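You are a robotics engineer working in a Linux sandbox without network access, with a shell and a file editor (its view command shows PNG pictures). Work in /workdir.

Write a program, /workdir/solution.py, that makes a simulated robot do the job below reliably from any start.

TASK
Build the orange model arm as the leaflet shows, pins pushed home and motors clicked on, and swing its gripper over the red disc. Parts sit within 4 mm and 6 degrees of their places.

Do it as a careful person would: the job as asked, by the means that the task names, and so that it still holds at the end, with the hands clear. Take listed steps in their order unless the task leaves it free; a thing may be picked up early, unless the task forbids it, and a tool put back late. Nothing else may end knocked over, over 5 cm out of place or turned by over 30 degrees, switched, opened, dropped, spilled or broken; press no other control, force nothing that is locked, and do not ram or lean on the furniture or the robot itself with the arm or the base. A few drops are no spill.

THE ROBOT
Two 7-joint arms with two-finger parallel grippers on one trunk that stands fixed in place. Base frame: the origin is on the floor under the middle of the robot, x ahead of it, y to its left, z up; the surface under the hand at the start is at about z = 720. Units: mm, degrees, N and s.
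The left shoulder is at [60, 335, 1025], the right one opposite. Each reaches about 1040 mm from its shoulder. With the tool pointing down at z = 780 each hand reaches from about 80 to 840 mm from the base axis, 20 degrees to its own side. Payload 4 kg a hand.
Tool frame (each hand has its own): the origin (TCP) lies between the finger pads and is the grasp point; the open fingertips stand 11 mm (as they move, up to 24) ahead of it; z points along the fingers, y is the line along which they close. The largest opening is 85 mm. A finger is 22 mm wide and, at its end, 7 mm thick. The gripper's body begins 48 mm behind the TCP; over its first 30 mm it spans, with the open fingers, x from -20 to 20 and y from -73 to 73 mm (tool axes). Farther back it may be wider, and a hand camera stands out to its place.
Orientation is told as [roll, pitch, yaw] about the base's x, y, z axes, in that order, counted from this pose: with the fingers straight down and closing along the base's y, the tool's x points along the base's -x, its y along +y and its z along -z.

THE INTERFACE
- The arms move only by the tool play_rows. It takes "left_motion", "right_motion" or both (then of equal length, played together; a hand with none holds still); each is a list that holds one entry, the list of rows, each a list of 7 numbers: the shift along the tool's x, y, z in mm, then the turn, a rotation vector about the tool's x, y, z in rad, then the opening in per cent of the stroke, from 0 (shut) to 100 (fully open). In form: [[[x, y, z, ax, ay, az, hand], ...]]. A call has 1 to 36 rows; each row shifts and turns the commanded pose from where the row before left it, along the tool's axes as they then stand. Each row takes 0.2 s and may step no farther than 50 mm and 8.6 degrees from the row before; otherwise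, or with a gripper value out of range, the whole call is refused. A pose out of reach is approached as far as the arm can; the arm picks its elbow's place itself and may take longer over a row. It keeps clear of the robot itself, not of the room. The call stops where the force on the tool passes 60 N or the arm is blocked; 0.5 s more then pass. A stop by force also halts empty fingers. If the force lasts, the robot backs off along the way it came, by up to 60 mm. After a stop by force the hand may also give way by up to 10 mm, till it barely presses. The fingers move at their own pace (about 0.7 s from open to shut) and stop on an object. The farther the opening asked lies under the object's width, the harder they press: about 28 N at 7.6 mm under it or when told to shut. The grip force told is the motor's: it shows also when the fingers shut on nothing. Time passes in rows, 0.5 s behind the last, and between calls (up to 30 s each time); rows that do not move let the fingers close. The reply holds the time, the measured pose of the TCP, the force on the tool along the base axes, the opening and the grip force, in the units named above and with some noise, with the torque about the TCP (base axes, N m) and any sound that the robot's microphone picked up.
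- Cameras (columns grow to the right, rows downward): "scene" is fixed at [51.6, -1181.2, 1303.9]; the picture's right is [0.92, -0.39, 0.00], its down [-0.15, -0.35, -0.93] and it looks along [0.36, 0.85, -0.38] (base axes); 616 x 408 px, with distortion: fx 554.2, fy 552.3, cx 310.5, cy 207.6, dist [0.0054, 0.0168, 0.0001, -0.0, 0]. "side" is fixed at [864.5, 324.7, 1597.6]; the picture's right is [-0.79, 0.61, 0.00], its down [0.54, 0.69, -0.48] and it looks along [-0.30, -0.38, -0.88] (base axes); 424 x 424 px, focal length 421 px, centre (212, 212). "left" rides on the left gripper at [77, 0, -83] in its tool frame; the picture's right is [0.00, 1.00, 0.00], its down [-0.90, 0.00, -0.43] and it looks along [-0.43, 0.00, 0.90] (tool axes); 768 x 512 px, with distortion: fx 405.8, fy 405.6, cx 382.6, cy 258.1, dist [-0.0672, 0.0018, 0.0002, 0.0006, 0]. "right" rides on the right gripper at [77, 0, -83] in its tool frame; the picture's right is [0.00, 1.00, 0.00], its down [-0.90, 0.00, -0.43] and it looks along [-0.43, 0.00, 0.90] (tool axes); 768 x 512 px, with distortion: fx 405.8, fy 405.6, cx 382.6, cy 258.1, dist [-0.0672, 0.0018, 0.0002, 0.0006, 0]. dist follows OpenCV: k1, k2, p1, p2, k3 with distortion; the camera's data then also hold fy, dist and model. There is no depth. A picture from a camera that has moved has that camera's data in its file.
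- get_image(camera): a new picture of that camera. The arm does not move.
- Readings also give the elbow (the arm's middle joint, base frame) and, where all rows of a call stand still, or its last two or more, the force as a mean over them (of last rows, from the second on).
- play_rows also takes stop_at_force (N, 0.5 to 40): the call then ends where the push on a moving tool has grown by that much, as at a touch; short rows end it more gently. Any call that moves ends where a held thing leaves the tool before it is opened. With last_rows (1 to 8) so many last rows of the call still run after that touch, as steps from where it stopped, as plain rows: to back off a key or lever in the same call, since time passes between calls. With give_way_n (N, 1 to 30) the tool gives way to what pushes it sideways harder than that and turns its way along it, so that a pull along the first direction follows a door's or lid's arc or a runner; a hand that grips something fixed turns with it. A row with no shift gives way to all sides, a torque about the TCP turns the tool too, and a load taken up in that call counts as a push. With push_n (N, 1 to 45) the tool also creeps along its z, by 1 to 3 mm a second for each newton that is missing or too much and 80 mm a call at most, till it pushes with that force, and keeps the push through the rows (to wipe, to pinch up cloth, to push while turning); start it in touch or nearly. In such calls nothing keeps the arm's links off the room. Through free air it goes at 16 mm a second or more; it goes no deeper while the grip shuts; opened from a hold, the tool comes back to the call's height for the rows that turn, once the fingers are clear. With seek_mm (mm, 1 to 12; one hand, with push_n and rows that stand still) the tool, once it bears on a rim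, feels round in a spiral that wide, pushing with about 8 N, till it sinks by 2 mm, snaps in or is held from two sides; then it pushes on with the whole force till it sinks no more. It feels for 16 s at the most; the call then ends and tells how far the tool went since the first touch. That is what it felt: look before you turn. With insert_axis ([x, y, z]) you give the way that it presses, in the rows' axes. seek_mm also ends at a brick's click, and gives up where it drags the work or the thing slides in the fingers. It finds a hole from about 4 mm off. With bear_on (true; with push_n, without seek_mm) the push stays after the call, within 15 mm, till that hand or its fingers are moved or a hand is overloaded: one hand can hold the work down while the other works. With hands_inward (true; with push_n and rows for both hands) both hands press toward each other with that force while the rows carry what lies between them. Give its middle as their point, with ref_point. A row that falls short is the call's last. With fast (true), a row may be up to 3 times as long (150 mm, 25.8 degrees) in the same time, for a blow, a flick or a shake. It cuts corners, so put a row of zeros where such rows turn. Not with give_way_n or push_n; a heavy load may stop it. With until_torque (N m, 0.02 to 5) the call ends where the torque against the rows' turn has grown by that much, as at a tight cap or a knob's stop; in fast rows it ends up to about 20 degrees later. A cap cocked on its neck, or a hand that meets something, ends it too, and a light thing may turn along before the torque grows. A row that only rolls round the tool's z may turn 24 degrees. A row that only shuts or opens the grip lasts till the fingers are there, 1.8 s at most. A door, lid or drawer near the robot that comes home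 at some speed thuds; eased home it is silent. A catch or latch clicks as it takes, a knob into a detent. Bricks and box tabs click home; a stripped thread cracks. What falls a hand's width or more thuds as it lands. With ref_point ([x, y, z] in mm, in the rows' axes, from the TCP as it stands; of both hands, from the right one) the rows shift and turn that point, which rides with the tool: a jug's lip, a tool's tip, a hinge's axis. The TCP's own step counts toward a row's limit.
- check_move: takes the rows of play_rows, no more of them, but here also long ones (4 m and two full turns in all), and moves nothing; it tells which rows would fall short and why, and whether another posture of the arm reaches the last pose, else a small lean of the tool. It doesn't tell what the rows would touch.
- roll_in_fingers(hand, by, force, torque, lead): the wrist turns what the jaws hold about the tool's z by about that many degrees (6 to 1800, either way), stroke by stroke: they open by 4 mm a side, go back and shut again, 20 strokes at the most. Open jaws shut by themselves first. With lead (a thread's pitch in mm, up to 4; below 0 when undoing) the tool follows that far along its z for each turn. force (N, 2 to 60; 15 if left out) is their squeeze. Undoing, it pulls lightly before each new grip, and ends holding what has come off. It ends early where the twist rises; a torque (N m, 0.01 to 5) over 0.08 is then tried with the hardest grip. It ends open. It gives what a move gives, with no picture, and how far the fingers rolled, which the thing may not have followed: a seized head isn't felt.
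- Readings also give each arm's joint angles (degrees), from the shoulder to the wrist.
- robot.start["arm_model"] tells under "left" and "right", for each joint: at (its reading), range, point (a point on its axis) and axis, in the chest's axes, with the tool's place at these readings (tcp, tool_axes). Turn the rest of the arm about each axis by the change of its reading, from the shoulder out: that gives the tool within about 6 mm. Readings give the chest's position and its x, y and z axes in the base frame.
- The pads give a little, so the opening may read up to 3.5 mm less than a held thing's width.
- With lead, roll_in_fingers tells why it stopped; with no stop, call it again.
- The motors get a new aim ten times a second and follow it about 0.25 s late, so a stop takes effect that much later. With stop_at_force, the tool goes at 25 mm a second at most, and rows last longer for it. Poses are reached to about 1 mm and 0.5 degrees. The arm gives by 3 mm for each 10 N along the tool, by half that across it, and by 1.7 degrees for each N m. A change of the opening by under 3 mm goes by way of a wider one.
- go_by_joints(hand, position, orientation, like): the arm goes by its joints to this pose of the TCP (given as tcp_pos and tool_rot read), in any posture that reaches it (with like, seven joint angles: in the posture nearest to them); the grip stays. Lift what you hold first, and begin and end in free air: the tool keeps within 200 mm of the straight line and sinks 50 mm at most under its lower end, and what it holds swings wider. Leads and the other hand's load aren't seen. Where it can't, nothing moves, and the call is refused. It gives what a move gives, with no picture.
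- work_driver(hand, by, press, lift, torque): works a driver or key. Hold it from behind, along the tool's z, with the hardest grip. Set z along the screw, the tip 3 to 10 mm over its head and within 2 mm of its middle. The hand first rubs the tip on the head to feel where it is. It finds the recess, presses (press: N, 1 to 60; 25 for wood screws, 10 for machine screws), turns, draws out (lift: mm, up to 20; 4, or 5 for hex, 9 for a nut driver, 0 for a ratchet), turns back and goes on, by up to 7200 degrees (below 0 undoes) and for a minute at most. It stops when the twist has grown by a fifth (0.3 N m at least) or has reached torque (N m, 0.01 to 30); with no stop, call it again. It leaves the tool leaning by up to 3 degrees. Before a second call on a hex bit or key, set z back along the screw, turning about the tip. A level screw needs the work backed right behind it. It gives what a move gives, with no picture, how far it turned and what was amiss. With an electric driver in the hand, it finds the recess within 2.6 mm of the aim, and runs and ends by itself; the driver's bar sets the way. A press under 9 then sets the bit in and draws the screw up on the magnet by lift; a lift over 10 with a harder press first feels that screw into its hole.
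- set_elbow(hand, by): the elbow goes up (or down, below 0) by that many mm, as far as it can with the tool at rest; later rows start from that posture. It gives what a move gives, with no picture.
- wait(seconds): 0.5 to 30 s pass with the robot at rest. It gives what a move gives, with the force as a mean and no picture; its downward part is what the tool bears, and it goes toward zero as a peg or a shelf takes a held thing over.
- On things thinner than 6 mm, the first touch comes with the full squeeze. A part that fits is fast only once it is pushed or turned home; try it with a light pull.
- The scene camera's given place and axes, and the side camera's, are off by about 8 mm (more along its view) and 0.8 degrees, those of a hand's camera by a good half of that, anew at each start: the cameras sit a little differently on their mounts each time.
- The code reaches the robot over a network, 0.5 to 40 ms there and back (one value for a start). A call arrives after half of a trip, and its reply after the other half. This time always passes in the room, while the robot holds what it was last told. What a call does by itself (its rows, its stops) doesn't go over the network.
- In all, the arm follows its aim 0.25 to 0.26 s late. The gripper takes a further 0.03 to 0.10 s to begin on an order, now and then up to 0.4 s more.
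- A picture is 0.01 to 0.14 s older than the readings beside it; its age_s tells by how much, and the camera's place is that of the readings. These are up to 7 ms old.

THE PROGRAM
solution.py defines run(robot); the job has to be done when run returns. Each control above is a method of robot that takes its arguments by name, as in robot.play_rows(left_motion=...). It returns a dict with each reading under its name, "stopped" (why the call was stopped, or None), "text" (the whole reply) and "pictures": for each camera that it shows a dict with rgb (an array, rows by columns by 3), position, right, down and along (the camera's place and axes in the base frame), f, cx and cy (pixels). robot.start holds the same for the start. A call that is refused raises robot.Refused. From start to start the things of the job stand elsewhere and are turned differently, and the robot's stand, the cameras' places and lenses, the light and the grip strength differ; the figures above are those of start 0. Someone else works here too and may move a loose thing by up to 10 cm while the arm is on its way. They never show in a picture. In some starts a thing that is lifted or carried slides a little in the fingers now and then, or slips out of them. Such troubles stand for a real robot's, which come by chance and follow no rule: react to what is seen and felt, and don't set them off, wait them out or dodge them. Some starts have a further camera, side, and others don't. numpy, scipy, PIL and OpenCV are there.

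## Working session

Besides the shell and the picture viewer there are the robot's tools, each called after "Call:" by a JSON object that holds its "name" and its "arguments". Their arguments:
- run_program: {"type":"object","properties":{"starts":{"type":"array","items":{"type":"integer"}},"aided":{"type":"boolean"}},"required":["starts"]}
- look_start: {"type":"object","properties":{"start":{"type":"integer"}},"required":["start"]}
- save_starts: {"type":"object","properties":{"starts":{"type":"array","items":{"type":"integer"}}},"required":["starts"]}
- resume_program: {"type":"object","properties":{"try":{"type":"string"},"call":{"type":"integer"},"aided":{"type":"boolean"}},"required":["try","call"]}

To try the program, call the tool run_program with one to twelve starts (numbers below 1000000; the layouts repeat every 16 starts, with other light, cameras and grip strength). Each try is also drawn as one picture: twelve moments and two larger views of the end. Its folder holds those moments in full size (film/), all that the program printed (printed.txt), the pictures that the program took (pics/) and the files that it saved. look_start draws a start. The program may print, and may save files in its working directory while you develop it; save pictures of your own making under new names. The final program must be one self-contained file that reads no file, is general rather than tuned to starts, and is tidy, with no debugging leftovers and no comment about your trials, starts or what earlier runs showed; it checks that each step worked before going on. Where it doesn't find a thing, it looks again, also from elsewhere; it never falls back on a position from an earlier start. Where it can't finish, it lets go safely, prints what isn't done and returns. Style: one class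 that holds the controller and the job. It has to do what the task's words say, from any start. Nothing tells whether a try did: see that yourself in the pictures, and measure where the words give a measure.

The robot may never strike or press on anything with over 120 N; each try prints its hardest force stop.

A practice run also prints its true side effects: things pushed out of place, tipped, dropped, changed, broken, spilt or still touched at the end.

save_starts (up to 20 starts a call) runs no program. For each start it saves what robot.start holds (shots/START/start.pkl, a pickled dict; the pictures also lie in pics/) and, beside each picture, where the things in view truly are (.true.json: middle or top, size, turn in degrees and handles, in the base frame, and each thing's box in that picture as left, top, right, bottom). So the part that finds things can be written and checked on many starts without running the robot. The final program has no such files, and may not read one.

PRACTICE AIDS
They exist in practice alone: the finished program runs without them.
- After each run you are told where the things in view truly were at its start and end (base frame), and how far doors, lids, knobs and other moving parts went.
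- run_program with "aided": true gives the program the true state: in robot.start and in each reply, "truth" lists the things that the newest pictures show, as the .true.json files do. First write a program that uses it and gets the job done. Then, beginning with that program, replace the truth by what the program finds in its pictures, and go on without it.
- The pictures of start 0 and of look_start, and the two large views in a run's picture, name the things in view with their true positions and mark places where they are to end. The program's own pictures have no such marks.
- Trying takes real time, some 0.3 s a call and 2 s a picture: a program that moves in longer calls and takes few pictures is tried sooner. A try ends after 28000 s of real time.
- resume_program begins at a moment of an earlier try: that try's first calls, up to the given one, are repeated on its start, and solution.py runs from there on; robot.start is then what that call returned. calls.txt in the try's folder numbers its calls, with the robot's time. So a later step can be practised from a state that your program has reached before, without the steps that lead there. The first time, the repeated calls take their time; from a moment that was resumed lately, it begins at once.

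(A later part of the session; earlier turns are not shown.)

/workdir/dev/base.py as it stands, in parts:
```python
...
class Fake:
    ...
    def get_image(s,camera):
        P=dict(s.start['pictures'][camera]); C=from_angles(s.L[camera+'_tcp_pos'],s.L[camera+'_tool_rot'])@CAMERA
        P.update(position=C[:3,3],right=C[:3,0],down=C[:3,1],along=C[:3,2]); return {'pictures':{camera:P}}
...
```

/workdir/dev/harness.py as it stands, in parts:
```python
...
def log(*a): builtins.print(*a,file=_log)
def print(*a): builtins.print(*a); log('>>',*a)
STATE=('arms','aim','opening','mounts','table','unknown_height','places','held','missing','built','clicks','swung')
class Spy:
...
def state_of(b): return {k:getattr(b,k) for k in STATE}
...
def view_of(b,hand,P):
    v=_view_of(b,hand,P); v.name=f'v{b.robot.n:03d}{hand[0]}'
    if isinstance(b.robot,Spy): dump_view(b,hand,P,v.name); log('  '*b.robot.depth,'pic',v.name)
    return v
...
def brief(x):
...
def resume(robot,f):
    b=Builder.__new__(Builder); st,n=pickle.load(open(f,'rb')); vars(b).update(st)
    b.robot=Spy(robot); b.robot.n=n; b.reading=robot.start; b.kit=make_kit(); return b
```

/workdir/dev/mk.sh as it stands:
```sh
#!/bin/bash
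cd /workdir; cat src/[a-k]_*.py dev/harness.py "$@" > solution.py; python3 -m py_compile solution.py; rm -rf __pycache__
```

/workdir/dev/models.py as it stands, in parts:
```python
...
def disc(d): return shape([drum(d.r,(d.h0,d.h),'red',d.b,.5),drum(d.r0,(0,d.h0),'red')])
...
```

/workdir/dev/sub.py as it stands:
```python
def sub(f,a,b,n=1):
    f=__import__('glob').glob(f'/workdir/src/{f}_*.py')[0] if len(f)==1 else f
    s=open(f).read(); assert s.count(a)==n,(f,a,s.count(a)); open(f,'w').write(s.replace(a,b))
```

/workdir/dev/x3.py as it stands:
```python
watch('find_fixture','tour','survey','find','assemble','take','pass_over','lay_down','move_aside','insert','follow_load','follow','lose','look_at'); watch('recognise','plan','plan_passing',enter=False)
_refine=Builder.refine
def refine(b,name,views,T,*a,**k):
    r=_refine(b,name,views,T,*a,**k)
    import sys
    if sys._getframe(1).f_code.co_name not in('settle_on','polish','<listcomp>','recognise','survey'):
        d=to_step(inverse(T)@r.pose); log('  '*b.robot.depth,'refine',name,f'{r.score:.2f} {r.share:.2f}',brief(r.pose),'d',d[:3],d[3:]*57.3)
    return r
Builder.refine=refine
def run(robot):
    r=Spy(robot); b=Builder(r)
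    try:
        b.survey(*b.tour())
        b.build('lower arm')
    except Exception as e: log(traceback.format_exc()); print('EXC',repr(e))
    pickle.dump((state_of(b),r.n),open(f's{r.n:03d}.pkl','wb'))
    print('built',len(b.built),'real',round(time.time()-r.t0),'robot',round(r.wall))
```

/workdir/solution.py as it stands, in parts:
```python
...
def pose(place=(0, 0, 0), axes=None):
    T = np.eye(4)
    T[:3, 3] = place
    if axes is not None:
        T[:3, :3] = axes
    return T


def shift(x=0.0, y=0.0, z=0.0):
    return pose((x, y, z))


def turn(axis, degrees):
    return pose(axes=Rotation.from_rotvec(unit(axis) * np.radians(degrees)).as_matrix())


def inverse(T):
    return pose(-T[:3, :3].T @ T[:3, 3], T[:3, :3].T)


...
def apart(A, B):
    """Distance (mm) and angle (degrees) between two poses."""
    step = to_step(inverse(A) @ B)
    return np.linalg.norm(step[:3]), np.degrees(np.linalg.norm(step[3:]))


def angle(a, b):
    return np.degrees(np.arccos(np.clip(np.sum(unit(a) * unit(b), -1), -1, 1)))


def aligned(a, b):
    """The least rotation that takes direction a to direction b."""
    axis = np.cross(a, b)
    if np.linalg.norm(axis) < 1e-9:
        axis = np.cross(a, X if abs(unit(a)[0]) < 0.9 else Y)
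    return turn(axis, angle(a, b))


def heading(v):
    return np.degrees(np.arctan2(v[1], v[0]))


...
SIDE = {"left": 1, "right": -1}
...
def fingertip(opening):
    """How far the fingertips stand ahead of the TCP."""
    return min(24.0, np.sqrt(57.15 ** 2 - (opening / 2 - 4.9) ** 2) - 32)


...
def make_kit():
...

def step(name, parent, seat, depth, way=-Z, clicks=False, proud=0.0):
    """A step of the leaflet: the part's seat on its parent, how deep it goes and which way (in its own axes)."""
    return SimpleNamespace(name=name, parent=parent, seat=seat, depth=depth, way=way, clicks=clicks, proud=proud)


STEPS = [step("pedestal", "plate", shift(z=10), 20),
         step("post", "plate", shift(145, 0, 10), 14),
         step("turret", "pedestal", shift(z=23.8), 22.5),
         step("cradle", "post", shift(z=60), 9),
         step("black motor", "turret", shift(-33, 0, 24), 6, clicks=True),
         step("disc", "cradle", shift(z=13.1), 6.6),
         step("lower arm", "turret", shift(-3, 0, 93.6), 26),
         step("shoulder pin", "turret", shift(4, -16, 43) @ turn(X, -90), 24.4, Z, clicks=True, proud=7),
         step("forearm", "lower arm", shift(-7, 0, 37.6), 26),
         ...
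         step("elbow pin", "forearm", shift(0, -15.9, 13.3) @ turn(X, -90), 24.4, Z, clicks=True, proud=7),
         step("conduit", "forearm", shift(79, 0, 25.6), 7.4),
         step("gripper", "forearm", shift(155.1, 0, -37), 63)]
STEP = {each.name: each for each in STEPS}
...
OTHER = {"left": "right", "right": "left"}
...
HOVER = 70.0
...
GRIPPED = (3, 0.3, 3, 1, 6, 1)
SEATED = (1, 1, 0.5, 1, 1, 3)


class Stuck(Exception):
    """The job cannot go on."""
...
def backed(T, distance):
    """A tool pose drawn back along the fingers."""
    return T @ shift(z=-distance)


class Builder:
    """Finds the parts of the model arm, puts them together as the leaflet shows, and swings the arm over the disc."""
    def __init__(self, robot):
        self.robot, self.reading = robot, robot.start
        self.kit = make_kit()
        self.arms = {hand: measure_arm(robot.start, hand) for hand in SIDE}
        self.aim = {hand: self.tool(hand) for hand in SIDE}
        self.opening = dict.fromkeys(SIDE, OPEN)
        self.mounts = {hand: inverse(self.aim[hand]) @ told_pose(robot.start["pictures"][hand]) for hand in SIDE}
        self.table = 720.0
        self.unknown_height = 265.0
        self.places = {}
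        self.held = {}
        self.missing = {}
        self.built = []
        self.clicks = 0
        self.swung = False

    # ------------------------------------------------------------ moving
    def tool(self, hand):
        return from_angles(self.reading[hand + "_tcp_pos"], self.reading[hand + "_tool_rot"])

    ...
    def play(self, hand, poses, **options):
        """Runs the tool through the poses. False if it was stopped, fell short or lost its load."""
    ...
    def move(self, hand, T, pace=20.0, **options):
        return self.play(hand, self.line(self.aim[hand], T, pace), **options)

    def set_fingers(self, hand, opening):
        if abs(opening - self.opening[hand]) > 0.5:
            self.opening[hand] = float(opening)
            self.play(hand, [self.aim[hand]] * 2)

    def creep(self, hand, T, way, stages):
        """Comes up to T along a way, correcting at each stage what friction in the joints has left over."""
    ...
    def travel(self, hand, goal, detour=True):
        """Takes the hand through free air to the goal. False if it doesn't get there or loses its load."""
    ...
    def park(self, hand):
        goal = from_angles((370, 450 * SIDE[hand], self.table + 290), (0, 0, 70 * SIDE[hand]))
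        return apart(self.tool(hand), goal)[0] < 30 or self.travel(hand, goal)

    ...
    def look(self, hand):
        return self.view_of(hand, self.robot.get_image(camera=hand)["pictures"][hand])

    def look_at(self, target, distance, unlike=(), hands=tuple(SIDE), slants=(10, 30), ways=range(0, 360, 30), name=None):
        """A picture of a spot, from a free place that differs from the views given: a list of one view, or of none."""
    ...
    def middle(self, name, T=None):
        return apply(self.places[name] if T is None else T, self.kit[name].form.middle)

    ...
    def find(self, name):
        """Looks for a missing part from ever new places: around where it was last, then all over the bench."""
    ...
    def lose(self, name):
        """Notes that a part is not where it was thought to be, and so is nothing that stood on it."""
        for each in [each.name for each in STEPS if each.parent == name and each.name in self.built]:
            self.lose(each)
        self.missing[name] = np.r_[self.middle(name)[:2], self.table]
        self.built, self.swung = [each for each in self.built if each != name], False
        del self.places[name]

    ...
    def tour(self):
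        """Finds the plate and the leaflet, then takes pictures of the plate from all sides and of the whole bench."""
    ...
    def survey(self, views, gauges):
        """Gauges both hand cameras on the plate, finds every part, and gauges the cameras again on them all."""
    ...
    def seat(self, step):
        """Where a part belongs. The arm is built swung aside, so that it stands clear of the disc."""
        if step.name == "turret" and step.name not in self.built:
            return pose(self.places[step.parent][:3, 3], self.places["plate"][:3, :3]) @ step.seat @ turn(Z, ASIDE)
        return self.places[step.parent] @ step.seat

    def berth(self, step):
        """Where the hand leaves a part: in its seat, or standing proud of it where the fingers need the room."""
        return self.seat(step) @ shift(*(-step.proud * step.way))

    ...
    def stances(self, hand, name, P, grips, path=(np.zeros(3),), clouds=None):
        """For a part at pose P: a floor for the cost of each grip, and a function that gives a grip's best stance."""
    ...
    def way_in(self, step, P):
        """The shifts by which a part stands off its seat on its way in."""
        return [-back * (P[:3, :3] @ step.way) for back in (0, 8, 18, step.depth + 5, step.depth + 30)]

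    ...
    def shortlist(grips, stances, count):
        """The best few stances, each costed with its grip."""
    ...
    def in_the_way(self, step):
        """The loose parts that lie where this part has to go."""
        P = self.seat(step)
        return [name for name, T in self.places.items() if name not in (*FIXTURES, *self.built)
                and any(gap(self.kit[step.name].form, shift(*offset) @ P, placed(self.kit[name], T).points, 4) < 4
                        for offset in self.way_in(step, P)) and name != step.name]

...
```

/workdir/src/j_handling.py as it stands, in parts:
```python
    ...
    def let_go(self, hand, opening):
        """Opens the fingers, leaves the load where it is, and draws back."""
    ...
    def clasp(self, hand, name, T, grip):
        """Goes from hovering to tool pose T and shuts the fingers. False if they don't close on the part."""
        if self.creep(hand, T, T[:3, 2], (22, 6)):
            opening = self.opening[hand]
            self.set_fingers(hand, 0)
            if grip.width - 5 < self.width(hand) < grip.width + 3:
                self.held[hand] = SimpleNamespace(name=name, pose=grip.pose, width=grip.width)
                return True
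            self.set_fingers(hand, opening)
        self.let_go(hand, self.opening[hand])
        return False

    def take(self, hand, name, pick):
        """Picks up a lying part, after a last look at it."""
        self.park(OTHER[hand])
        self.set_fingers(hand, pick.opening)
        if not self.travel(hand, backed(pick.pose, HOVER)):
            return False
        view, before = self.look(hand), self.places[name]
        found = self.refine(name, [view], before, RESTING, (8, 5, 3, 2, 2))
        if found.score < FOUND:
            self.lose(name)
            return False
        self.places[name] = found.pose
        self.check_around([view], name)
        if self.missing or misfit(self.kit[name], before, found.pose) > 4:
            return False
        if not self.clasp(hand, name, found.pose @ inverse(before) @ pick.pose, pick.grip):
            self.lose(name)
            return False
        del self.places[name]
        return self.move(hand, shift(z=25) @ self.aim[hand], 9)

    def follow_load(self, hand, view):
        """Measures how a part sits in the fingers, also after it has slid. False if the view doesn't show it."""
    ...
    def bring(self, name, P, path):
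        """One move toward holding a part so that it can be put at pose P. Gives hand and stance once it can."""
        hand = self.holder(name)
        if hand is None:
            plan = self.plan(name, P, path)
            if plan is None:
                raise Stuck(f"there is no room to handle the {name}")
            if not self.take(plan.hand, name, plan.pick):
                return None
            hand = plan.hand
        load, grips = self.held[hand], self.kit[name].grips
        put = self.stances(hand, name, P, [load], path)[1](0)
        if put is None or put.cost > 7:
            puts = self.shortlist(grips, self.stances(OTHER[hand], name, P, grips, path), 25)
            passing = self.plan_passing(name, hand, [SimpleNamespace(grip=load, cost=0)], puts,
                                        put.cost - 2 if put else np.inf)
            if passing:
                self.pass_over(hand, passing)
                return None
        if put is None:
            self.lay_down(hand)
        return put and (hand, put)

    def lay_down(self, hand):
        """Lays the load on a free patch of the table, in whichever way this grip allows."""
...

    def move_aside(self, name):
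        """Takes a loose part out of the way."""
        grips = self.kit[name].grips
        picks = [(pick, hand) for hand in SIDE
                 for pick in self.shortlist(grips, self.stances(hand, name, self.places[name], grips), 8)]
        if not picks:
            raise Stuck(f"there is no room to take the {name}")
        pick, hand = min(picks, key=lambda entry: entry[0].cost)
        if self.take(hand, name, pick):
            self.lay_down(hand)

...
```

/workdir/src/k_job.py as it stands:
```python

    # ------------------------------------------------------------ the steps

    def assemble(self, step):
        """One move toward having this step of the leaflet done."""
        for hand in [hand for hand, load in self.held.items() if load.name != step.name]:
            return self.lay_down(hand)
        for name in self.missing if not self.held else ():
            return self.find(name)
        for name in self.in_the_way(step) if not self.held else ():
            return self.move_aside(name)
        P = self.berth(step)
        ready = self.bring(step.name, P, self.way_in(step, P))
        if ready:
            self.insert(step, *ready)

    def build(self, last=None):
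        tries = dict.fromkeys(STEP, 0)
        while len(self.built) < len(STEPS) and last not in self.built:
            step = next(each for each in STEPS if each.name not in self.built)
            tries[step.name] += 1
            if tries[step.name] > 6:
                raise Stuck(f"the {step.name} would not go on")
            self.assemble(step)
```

View /workdir/v/a.png

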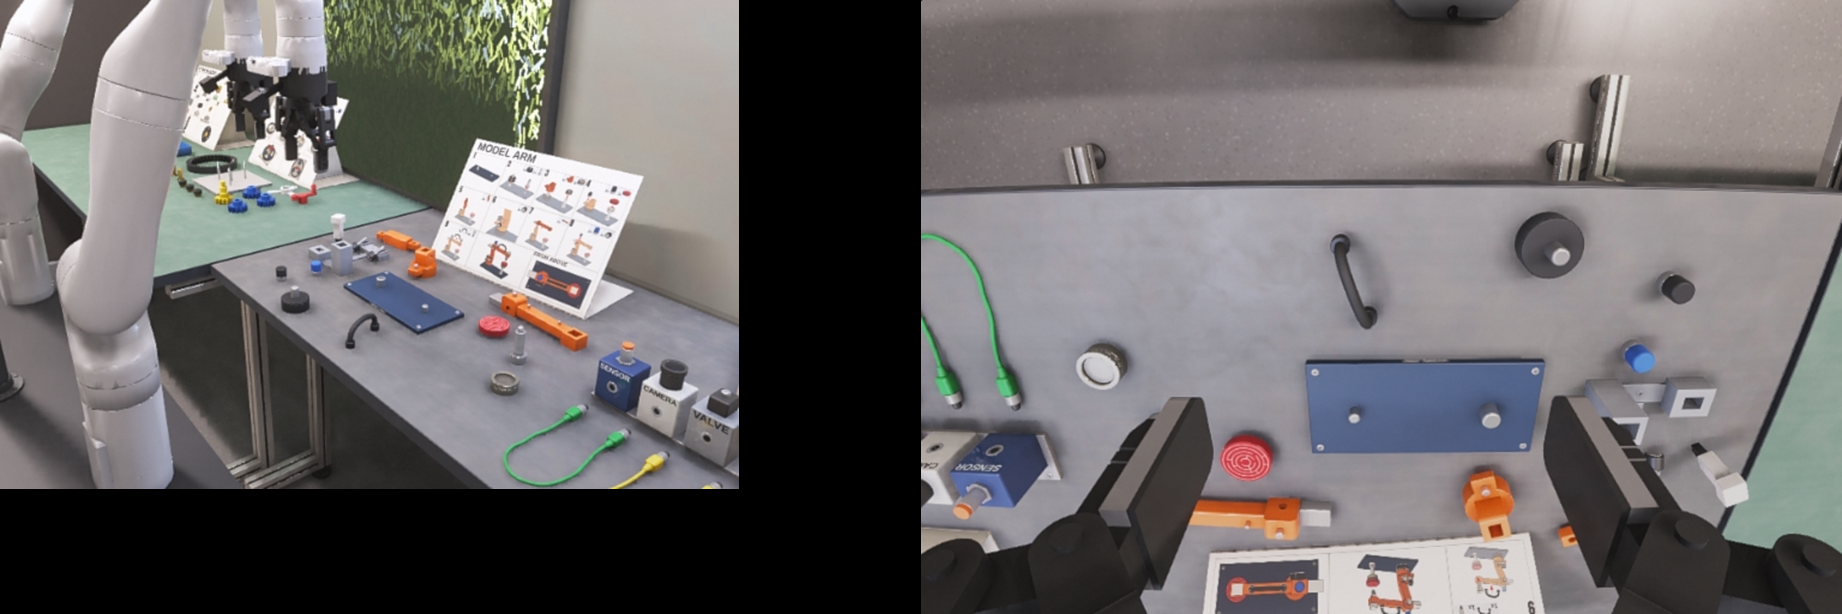

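```bash
cd /workdir && python3 - <<'E'
import sys; sys.path.insert(0,'dev')
from sub import sub
s=open('src/j_handling.py').read()
s=s[:s.index('    def move_aside(self, name):')]
s+='''    def best_stance(self, name, P, grips):
        """The hand and the stance that suit a part at pose P best, or None."""
        options = [(hand, stance) for hand in SIDE
                   for stance in self.shortlist(grips, self.stances(hand, name, P, grips), 8)]
        return min(options, key=lambda entry: entry[1].cost, default=None)

    def move_aside(self, name):
        """Takes a loose part to a free patch, with leaning fingers if it lies too far out for a square grip."""
        grips = self.kit[name].grips
        leaning = [SimpleNamespace(pose=grip.pose @ shift(z=12) @ turn(X, lean) @ shift(z=-15), width=grip.width + 4,
                                   cost=grip.cost) for grip in grips for lean in (-16, 16)]
        option = self.best_stance(name, self.places[name], grips) or self.best_stance(name, self.places[name], leaning)
        if option is None:
            raise Stuck(f"there is no room to take the {name}")
        if self.take(option[0], name, option[1]):
            self.lay_down(option[0])

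    # ------------------------------------------------------------ putting together

    def follow(self, name, spread=SEATED):
        """Measures a built part anew; whatever stands on it goes along. False if the recent views don't show it."""
        found = self.refine(name, self.recent, self.places[name], spread, (8, 5, 3, 2, 2))
        if found.score > 0.4 and found.share > 0.3:
            self.shift_built(name, found.pose @ inverse(self.places[name]))
        return found.score > 0.4

    def shift_built(self, name, change):
        self.places[name] = change @ self.places[name]
        for each in STEPS:
            if each.parent == name and each.name in self.built:
                self.shift_built(each.name, change)

    def follow_chain(self, name, spread=SEATED):
        """Measures a built part and all that it stands on, from the plate up."""
        if name != "plate":
            self.follow_chain(STEP[name].parent, spread)
            self.follow(name, spread)

    def off_seat(self, step, T):
        """How far a part at T stands out of its seat and beside it (mm), and how far it is turned from it (degrees)."""
        thing, own = self.kit[step.name], inverse(self.seat(step)) @ T
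        out = -own[:3, 3] @ step.way
        turned = (angle(own[:3, 2], Z) if thing.is_round or step.name == "turret"
                  else min(apart(own, twin)[1] for twin in thing.twins))
        return out, np.linalg.norm(own[:3, 3] + out * step.way), turned

    def check_seat(self, step, twin):
        """Measures a part that was left at its seat. It counts as built if it sits there, and as loose if it sticks."""
        best = SimpleNamespace(score=0.0)
        for out in np.arange(0, step.depth + 5, 6):
            P = self.berth(step) @ shift(*(-out * step.way)) @ twin
            found = self.refine(step.name, self.recent, P, (1.5, 1.5, 1.5, 2, 2, 3), (8, 5, 3, 2, 2))
            best = found if found.score > best.score + 0.03 else best
            if best.score > 0.65:
                break
        if best.score < 0.4:
            return self.lose(step.name)
        self.places[step.name] = best.pose
        out, beside, turned = self.off_seat(step, best.pose)
        if out < (20 if step.proud else 6 if step.clicks else 3.5) and beside < 6 and turned < 12:
            self.built.append(step.name)

    def insert(self, step, hand, put):
        """Brings the held part before its seat, lines it up by eye, and pushes it in by feel."""
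        load, P = self.held[hand], self.berth(step)
        if not (self.park(OTHER[hand]) and self.travel(hand, shift(*self.way_in(step, P)[-1]) @ put.pose)):
            return
        if not self.follow_load(hand, self.look(hand)):
            return self.lay_down(hand)
        if step.parent != "plate":
            self.follow(step.parent)
        P = self.berth(step)
        T, way = P @ put.twin @ load.pose, P[:3, :3] @ step.way
        if np.dot(apart(T, put.pose), (1, 1)) > 10:
            return

        def short():
            return (T[:3, 3] - self.tool(hand)[:3, 3]) @ way

        clicks, self.recent = self.clicks, []
        self.creep(hand, shift(*(-way * (step.depth + 2))) @ T, way, (8, 3))
        if hand in self.held:
            self.move(hand, shift(*(way * (0 if step.proud else 1.5))) @ T, 4, stop_at_force=step.force)
        if hand in self.held and (short() > 2.5 or step.clicks and self.clicks == clicks):
            self.play(hand, [self.aim[hand]] * 3, push_n=14 if step.clicks else 8, seek_mm=4,
                      insert_axis=[float(v) for v in way @ self.aim[hand][:3, :3]])
        if hand not in self.held:
            return
        if short() > max(2.5, step.depth - 12):
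            self.move(hand, shift(*(-way * (step.depth + 20))) @ T, 6)
            return
        self.let_go(hand, put.opening)
        self.look(hand)
        if step.parent != "plate":
            self.follow(step.parent)
        self.check_seat(step, put.twin)
        if step.name in self.built and (step.proud or step.clicks and self.clicks == clicks):
            self.unfastened.add(step.name)

    def approach(self, name, grips):
        """Brings a hand to one of the tool poses at a built part, after a last look. Gives hand and stance, or None."""
        option = self.best_stance(name, self.seat(STEP[name]) if STEP[name].proud else self.places[name], grips)
        if option is None:
            raise Stuck(f"there is no room to get at the {name}")
        hand, stance = option
        self.park(OTHER[hand])
        self.set_fingers(hand, stance.opening if stance.grip.width else 0)
        if not self.travel(hand, backed(stance.pose, HOVER)):
            return None
        anchor = STEP[name].parent if STEP[name].proud else name
        before = self.places[anchor]
        self.look(hand)
        self.follow(anchor)
        T, self.recent = self.places[anchor] @ inverse(before) @ stance.pose, []
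        if self.creep(hand, T, T[:3, 2], (22, 6)):
            return option
        self.let_go(hand, self.opening[hand])

    def squeeze(self, step):
        """Pushes a pin home by shutting the fingers across its head and the far side of the joint."""
        grips = [SimpleNamespace(pose=shift(z=7.6) @ aligned(Y, Z) @ turn(Z, roll) @ shift(z=bite - fingertip(49)),
                                 width=66, cost=cost) for roll in (0, 180) for bite, cost in ((8, 0), (4, 0.5))]
        for hand, stance in filter(None, [self.approach(step.name, grips)]):
            self.set_fingers(hand, 0)
            if 44 < self.width(hand) < 49.5:
                self.unfastened.remove(step.name)
                self.places[step.name] = self.seat(step)
            self.let_go(hand, stance.opening)
            self.look(hand)
            self.follow_chain(step.name)

    def press(self, step):
        """Presses a motor down with the shut fingertips till it clicks on."""
        grips = [SimpleNamespace(pose=shift(z=34) @ turn(Y, 180 + lean) @ shift(z=-fingertip(0)), width=0, cost=0)
                 for lean in (0, -15, 15)]
        for hand, _ in filter(None, [self.approach(step.name, grips)]):
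            self.move(hand, shift(z=-22) @ self.aim[hand], 3, stop_at_force=20)
            self.unfastened.remove(step.name)
            self.let_go(hand, 0)
            self.look(hand)
            self.follow_chain(step.name)

    def swing_left(self):
        """By how many degrees the arm has yet to swing for its gripper to hang over the middle of the disc."""
        axis = self.middle("pedestal")
        return (heading(self.middle("disc") - axis) - heading(self.middle("gripper") - axis) + 180) % 360 - 180

    def swing(self):
        """Leads the end of the forearm round the pedestal, loosely between the fingers."""
        grips = [SimpleNamespace(pose=shift(155, 0, 13) @ turn(Y, 180 + lean) @ turn(Z, roll) @ shift(z=5 - fingertip(36)),
                                 width=36, cost=0) for lean in (0, -15, 15) for roll in (0, 180)]
        for hand, stance in filter(None, [self.approach("forearm", grips)]):
            axis, degrees = pose(self.middle("pedestal")), self.swing_left()
            self.set_fingers(hand, 35)
            turns = [axis @ turn(Z, part * (degrees + 0.6 * np.sign(degrees))) @ inverse(axis)
                     for part in np.linspace(0, 1, int(abs(degrees) / 1.5) + 2)[1:]]
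            start = self.aim[hand]
            self.play(hand, [each @ start for each in turns], stop_at_force=8)
            done = heading(self.tool(hand)[:3, 3] - axis[:3, 3]) - heading(start[:3, 3] - axis[:3, 3])
            self.shift_built("turret", axis @ turn(Z, done) @ inverse(axis))
            self.let_go(hand, stance.opening)
            self.look(hand)
            self.follow("forearm", SWUNG)
            self.follow("gripper")
'''
open('src/j_handling.py','w').write(s)
sub('j','''            if grip.width - 5 < self.width(hand) < grip.width + 3:''','''            if abs(self.width(hand) - grip.width) < 5:''')
sub('j','''                raise Stuck(f"there is no room to handle the {name}")''','''                return self.move_aside(name)''')
sub('j','''        del self.places[name]
        return self.move(hand, shift(z=25) @ self.aim[hand], 9)''','''        P, step, lift = self.places.pop(name), STEP[name], 25 * Z
        if step.parent in ("plate", *self.built) and self.off_seat(step, P)[1] < 6:
            lift = -(self.seat(step)[:3, :3] @ step.way) * (step.depth + 15)
        return self.move(hand, shift(*lift) @ self.aim[hand], 9)''')
sub('e','def step(name, parent, seat, depth, way=-Z, clicks=False, proud=0.0):','def step(name, parent, seat, depth, way=-Z, force=6, clicks=False, proud=0.0):')
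sub('e','way=way, clicks=clicks','way=way, force=force, clicks=clicks')
sub('e','24.4, Z, clicks=True, proud=7)','24.4, Z, force=4, proud=7)',2)
sub('e','shift(79, 0, 25.6), 7.4)','shift(79, 0, 25.6), 7.4, force=3)')
sub('e','shift(155.1, 0, -37), 63)','shift(155.1, 0, -37), 63, force=3)')
sub('g','''SEATED = (1, 1, 0.5, 1, 1, 3)
''','''SEATED = (1, 1, 0.5, 1, 1, 3)
SWUNG = (3, 3, 1, 1.5, 1.5, 3)
''')
sub('g','''        self.clicks = 0
        self.swung = False
''','''        self.unfastened = set()
        self.recent = []
        self.clicks = 0
''')
sub('h','''        return self.view_of(hand, self.robot.get_image(camera=hand)["pictures"][hand])''','''        """A new picture. The last few are kept until the model is touched again."""
        self.recent = self.recent[-5:] + [self.view_of(hand, self.robot.get_image(camera=hand)["pictures"][hand])]
        return self.recent[-1]''')
sub('h','''        self.built, self.swung = [each for each in self.built if each != name], False
''','''        self.built = [each for each in self.built if each != name]
        self.unfastened.discard(name)
''')
open('src/k_job.py','w').write('''
    # ------------------------------------------------------------ the steps

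    def assemble(self, step):
        """One move toward having this step of the leaflet done."""
        for hand in [hand for hand, load in self.held.items() if load.name != step.name]:
            return self.lay_down(hand)
        if step.name in self.unfastened:
            return self.squeeze(step) if step.proud else self.press(step)
        for name in self.missing if not self.held else ():
            return self.find(name)
        for name in self.in_the_way(step) if not self.held else ():
            return self.move_aside(name)
        P = self.berth(step)
        ready = self.bring(step.name, P, self.way_in(step, P))
        if ready:
            self.insert(step, *ready)

    def open_steps(self):
        return [step for step in STEPS if step.name not in self.built or step.name in self.unfastened]

    def build(self):
        tries = dict.fromkeys(STEP, 0)
        while self.open_steps():
            step = self.open_steps()[0]
            tries[step.name] += 1
            if tries[step.name] > 8:
                raise Stuck(f"the {step.name} would not go on")
            self.assemble(step)
''')
sub('dev/harness.py',"'clicks','swung')","'clicks','unfastened')")
sub('dev/harness.py',"b.kit=make_kit(); return b","b.kit=make_kit(); b.recent=[]; return b")
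x=open('dev/x3.py').read()
open('dev/harness.py','a').write(x[:x.index('def run(')].replace("'look_at')","'look_at','check_seat','approach','squeeze','press','swing')"))
open('dev/harness.py','a').write('''
def seats(b):
    for n in b.built: log('   seat',n,np.array(b.off_seat(STEP[n],b.places[n])),brief(b.places[n]))
def finish(b):
    r=b.robot
    pickle.dump((state_of(b),r.n),open(f's{r.n:03d}.pkl','wb')); seats(b)
    print('built',len(b.built),'real',round(time.time()-r.t0),'robot',round(r.wall))
''')
open('dev/x3.py','w').write('''def run(robot):
    r=Spy(robot); b=Builder(r)
    try:
        b.survey(*b.tour())
        b.build(); seats(b)
        for k in range(3):
            log('swing left',b.swing_left())
            if abs(b.swing_left())<0.5: break
            b.swing()
        vs=[]
        for k in range(3): vs+=b.look_at(b.middle('plate')+(0,0,110),300,vs,slants=(50,65))
        for n in b.built: b.follow(n,SWUNG)
        log('swing left',b.swing_left())
    except Exception as e: log(traceback.format_exc()); print('EXC',repr(e))
    finish(b)
''')
E
bash dev/mk.sh dev/x3.py; python3 -m pyflakes solution.py 2>&1 | head
```

```text
python3.13: No module named pyflakes
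```

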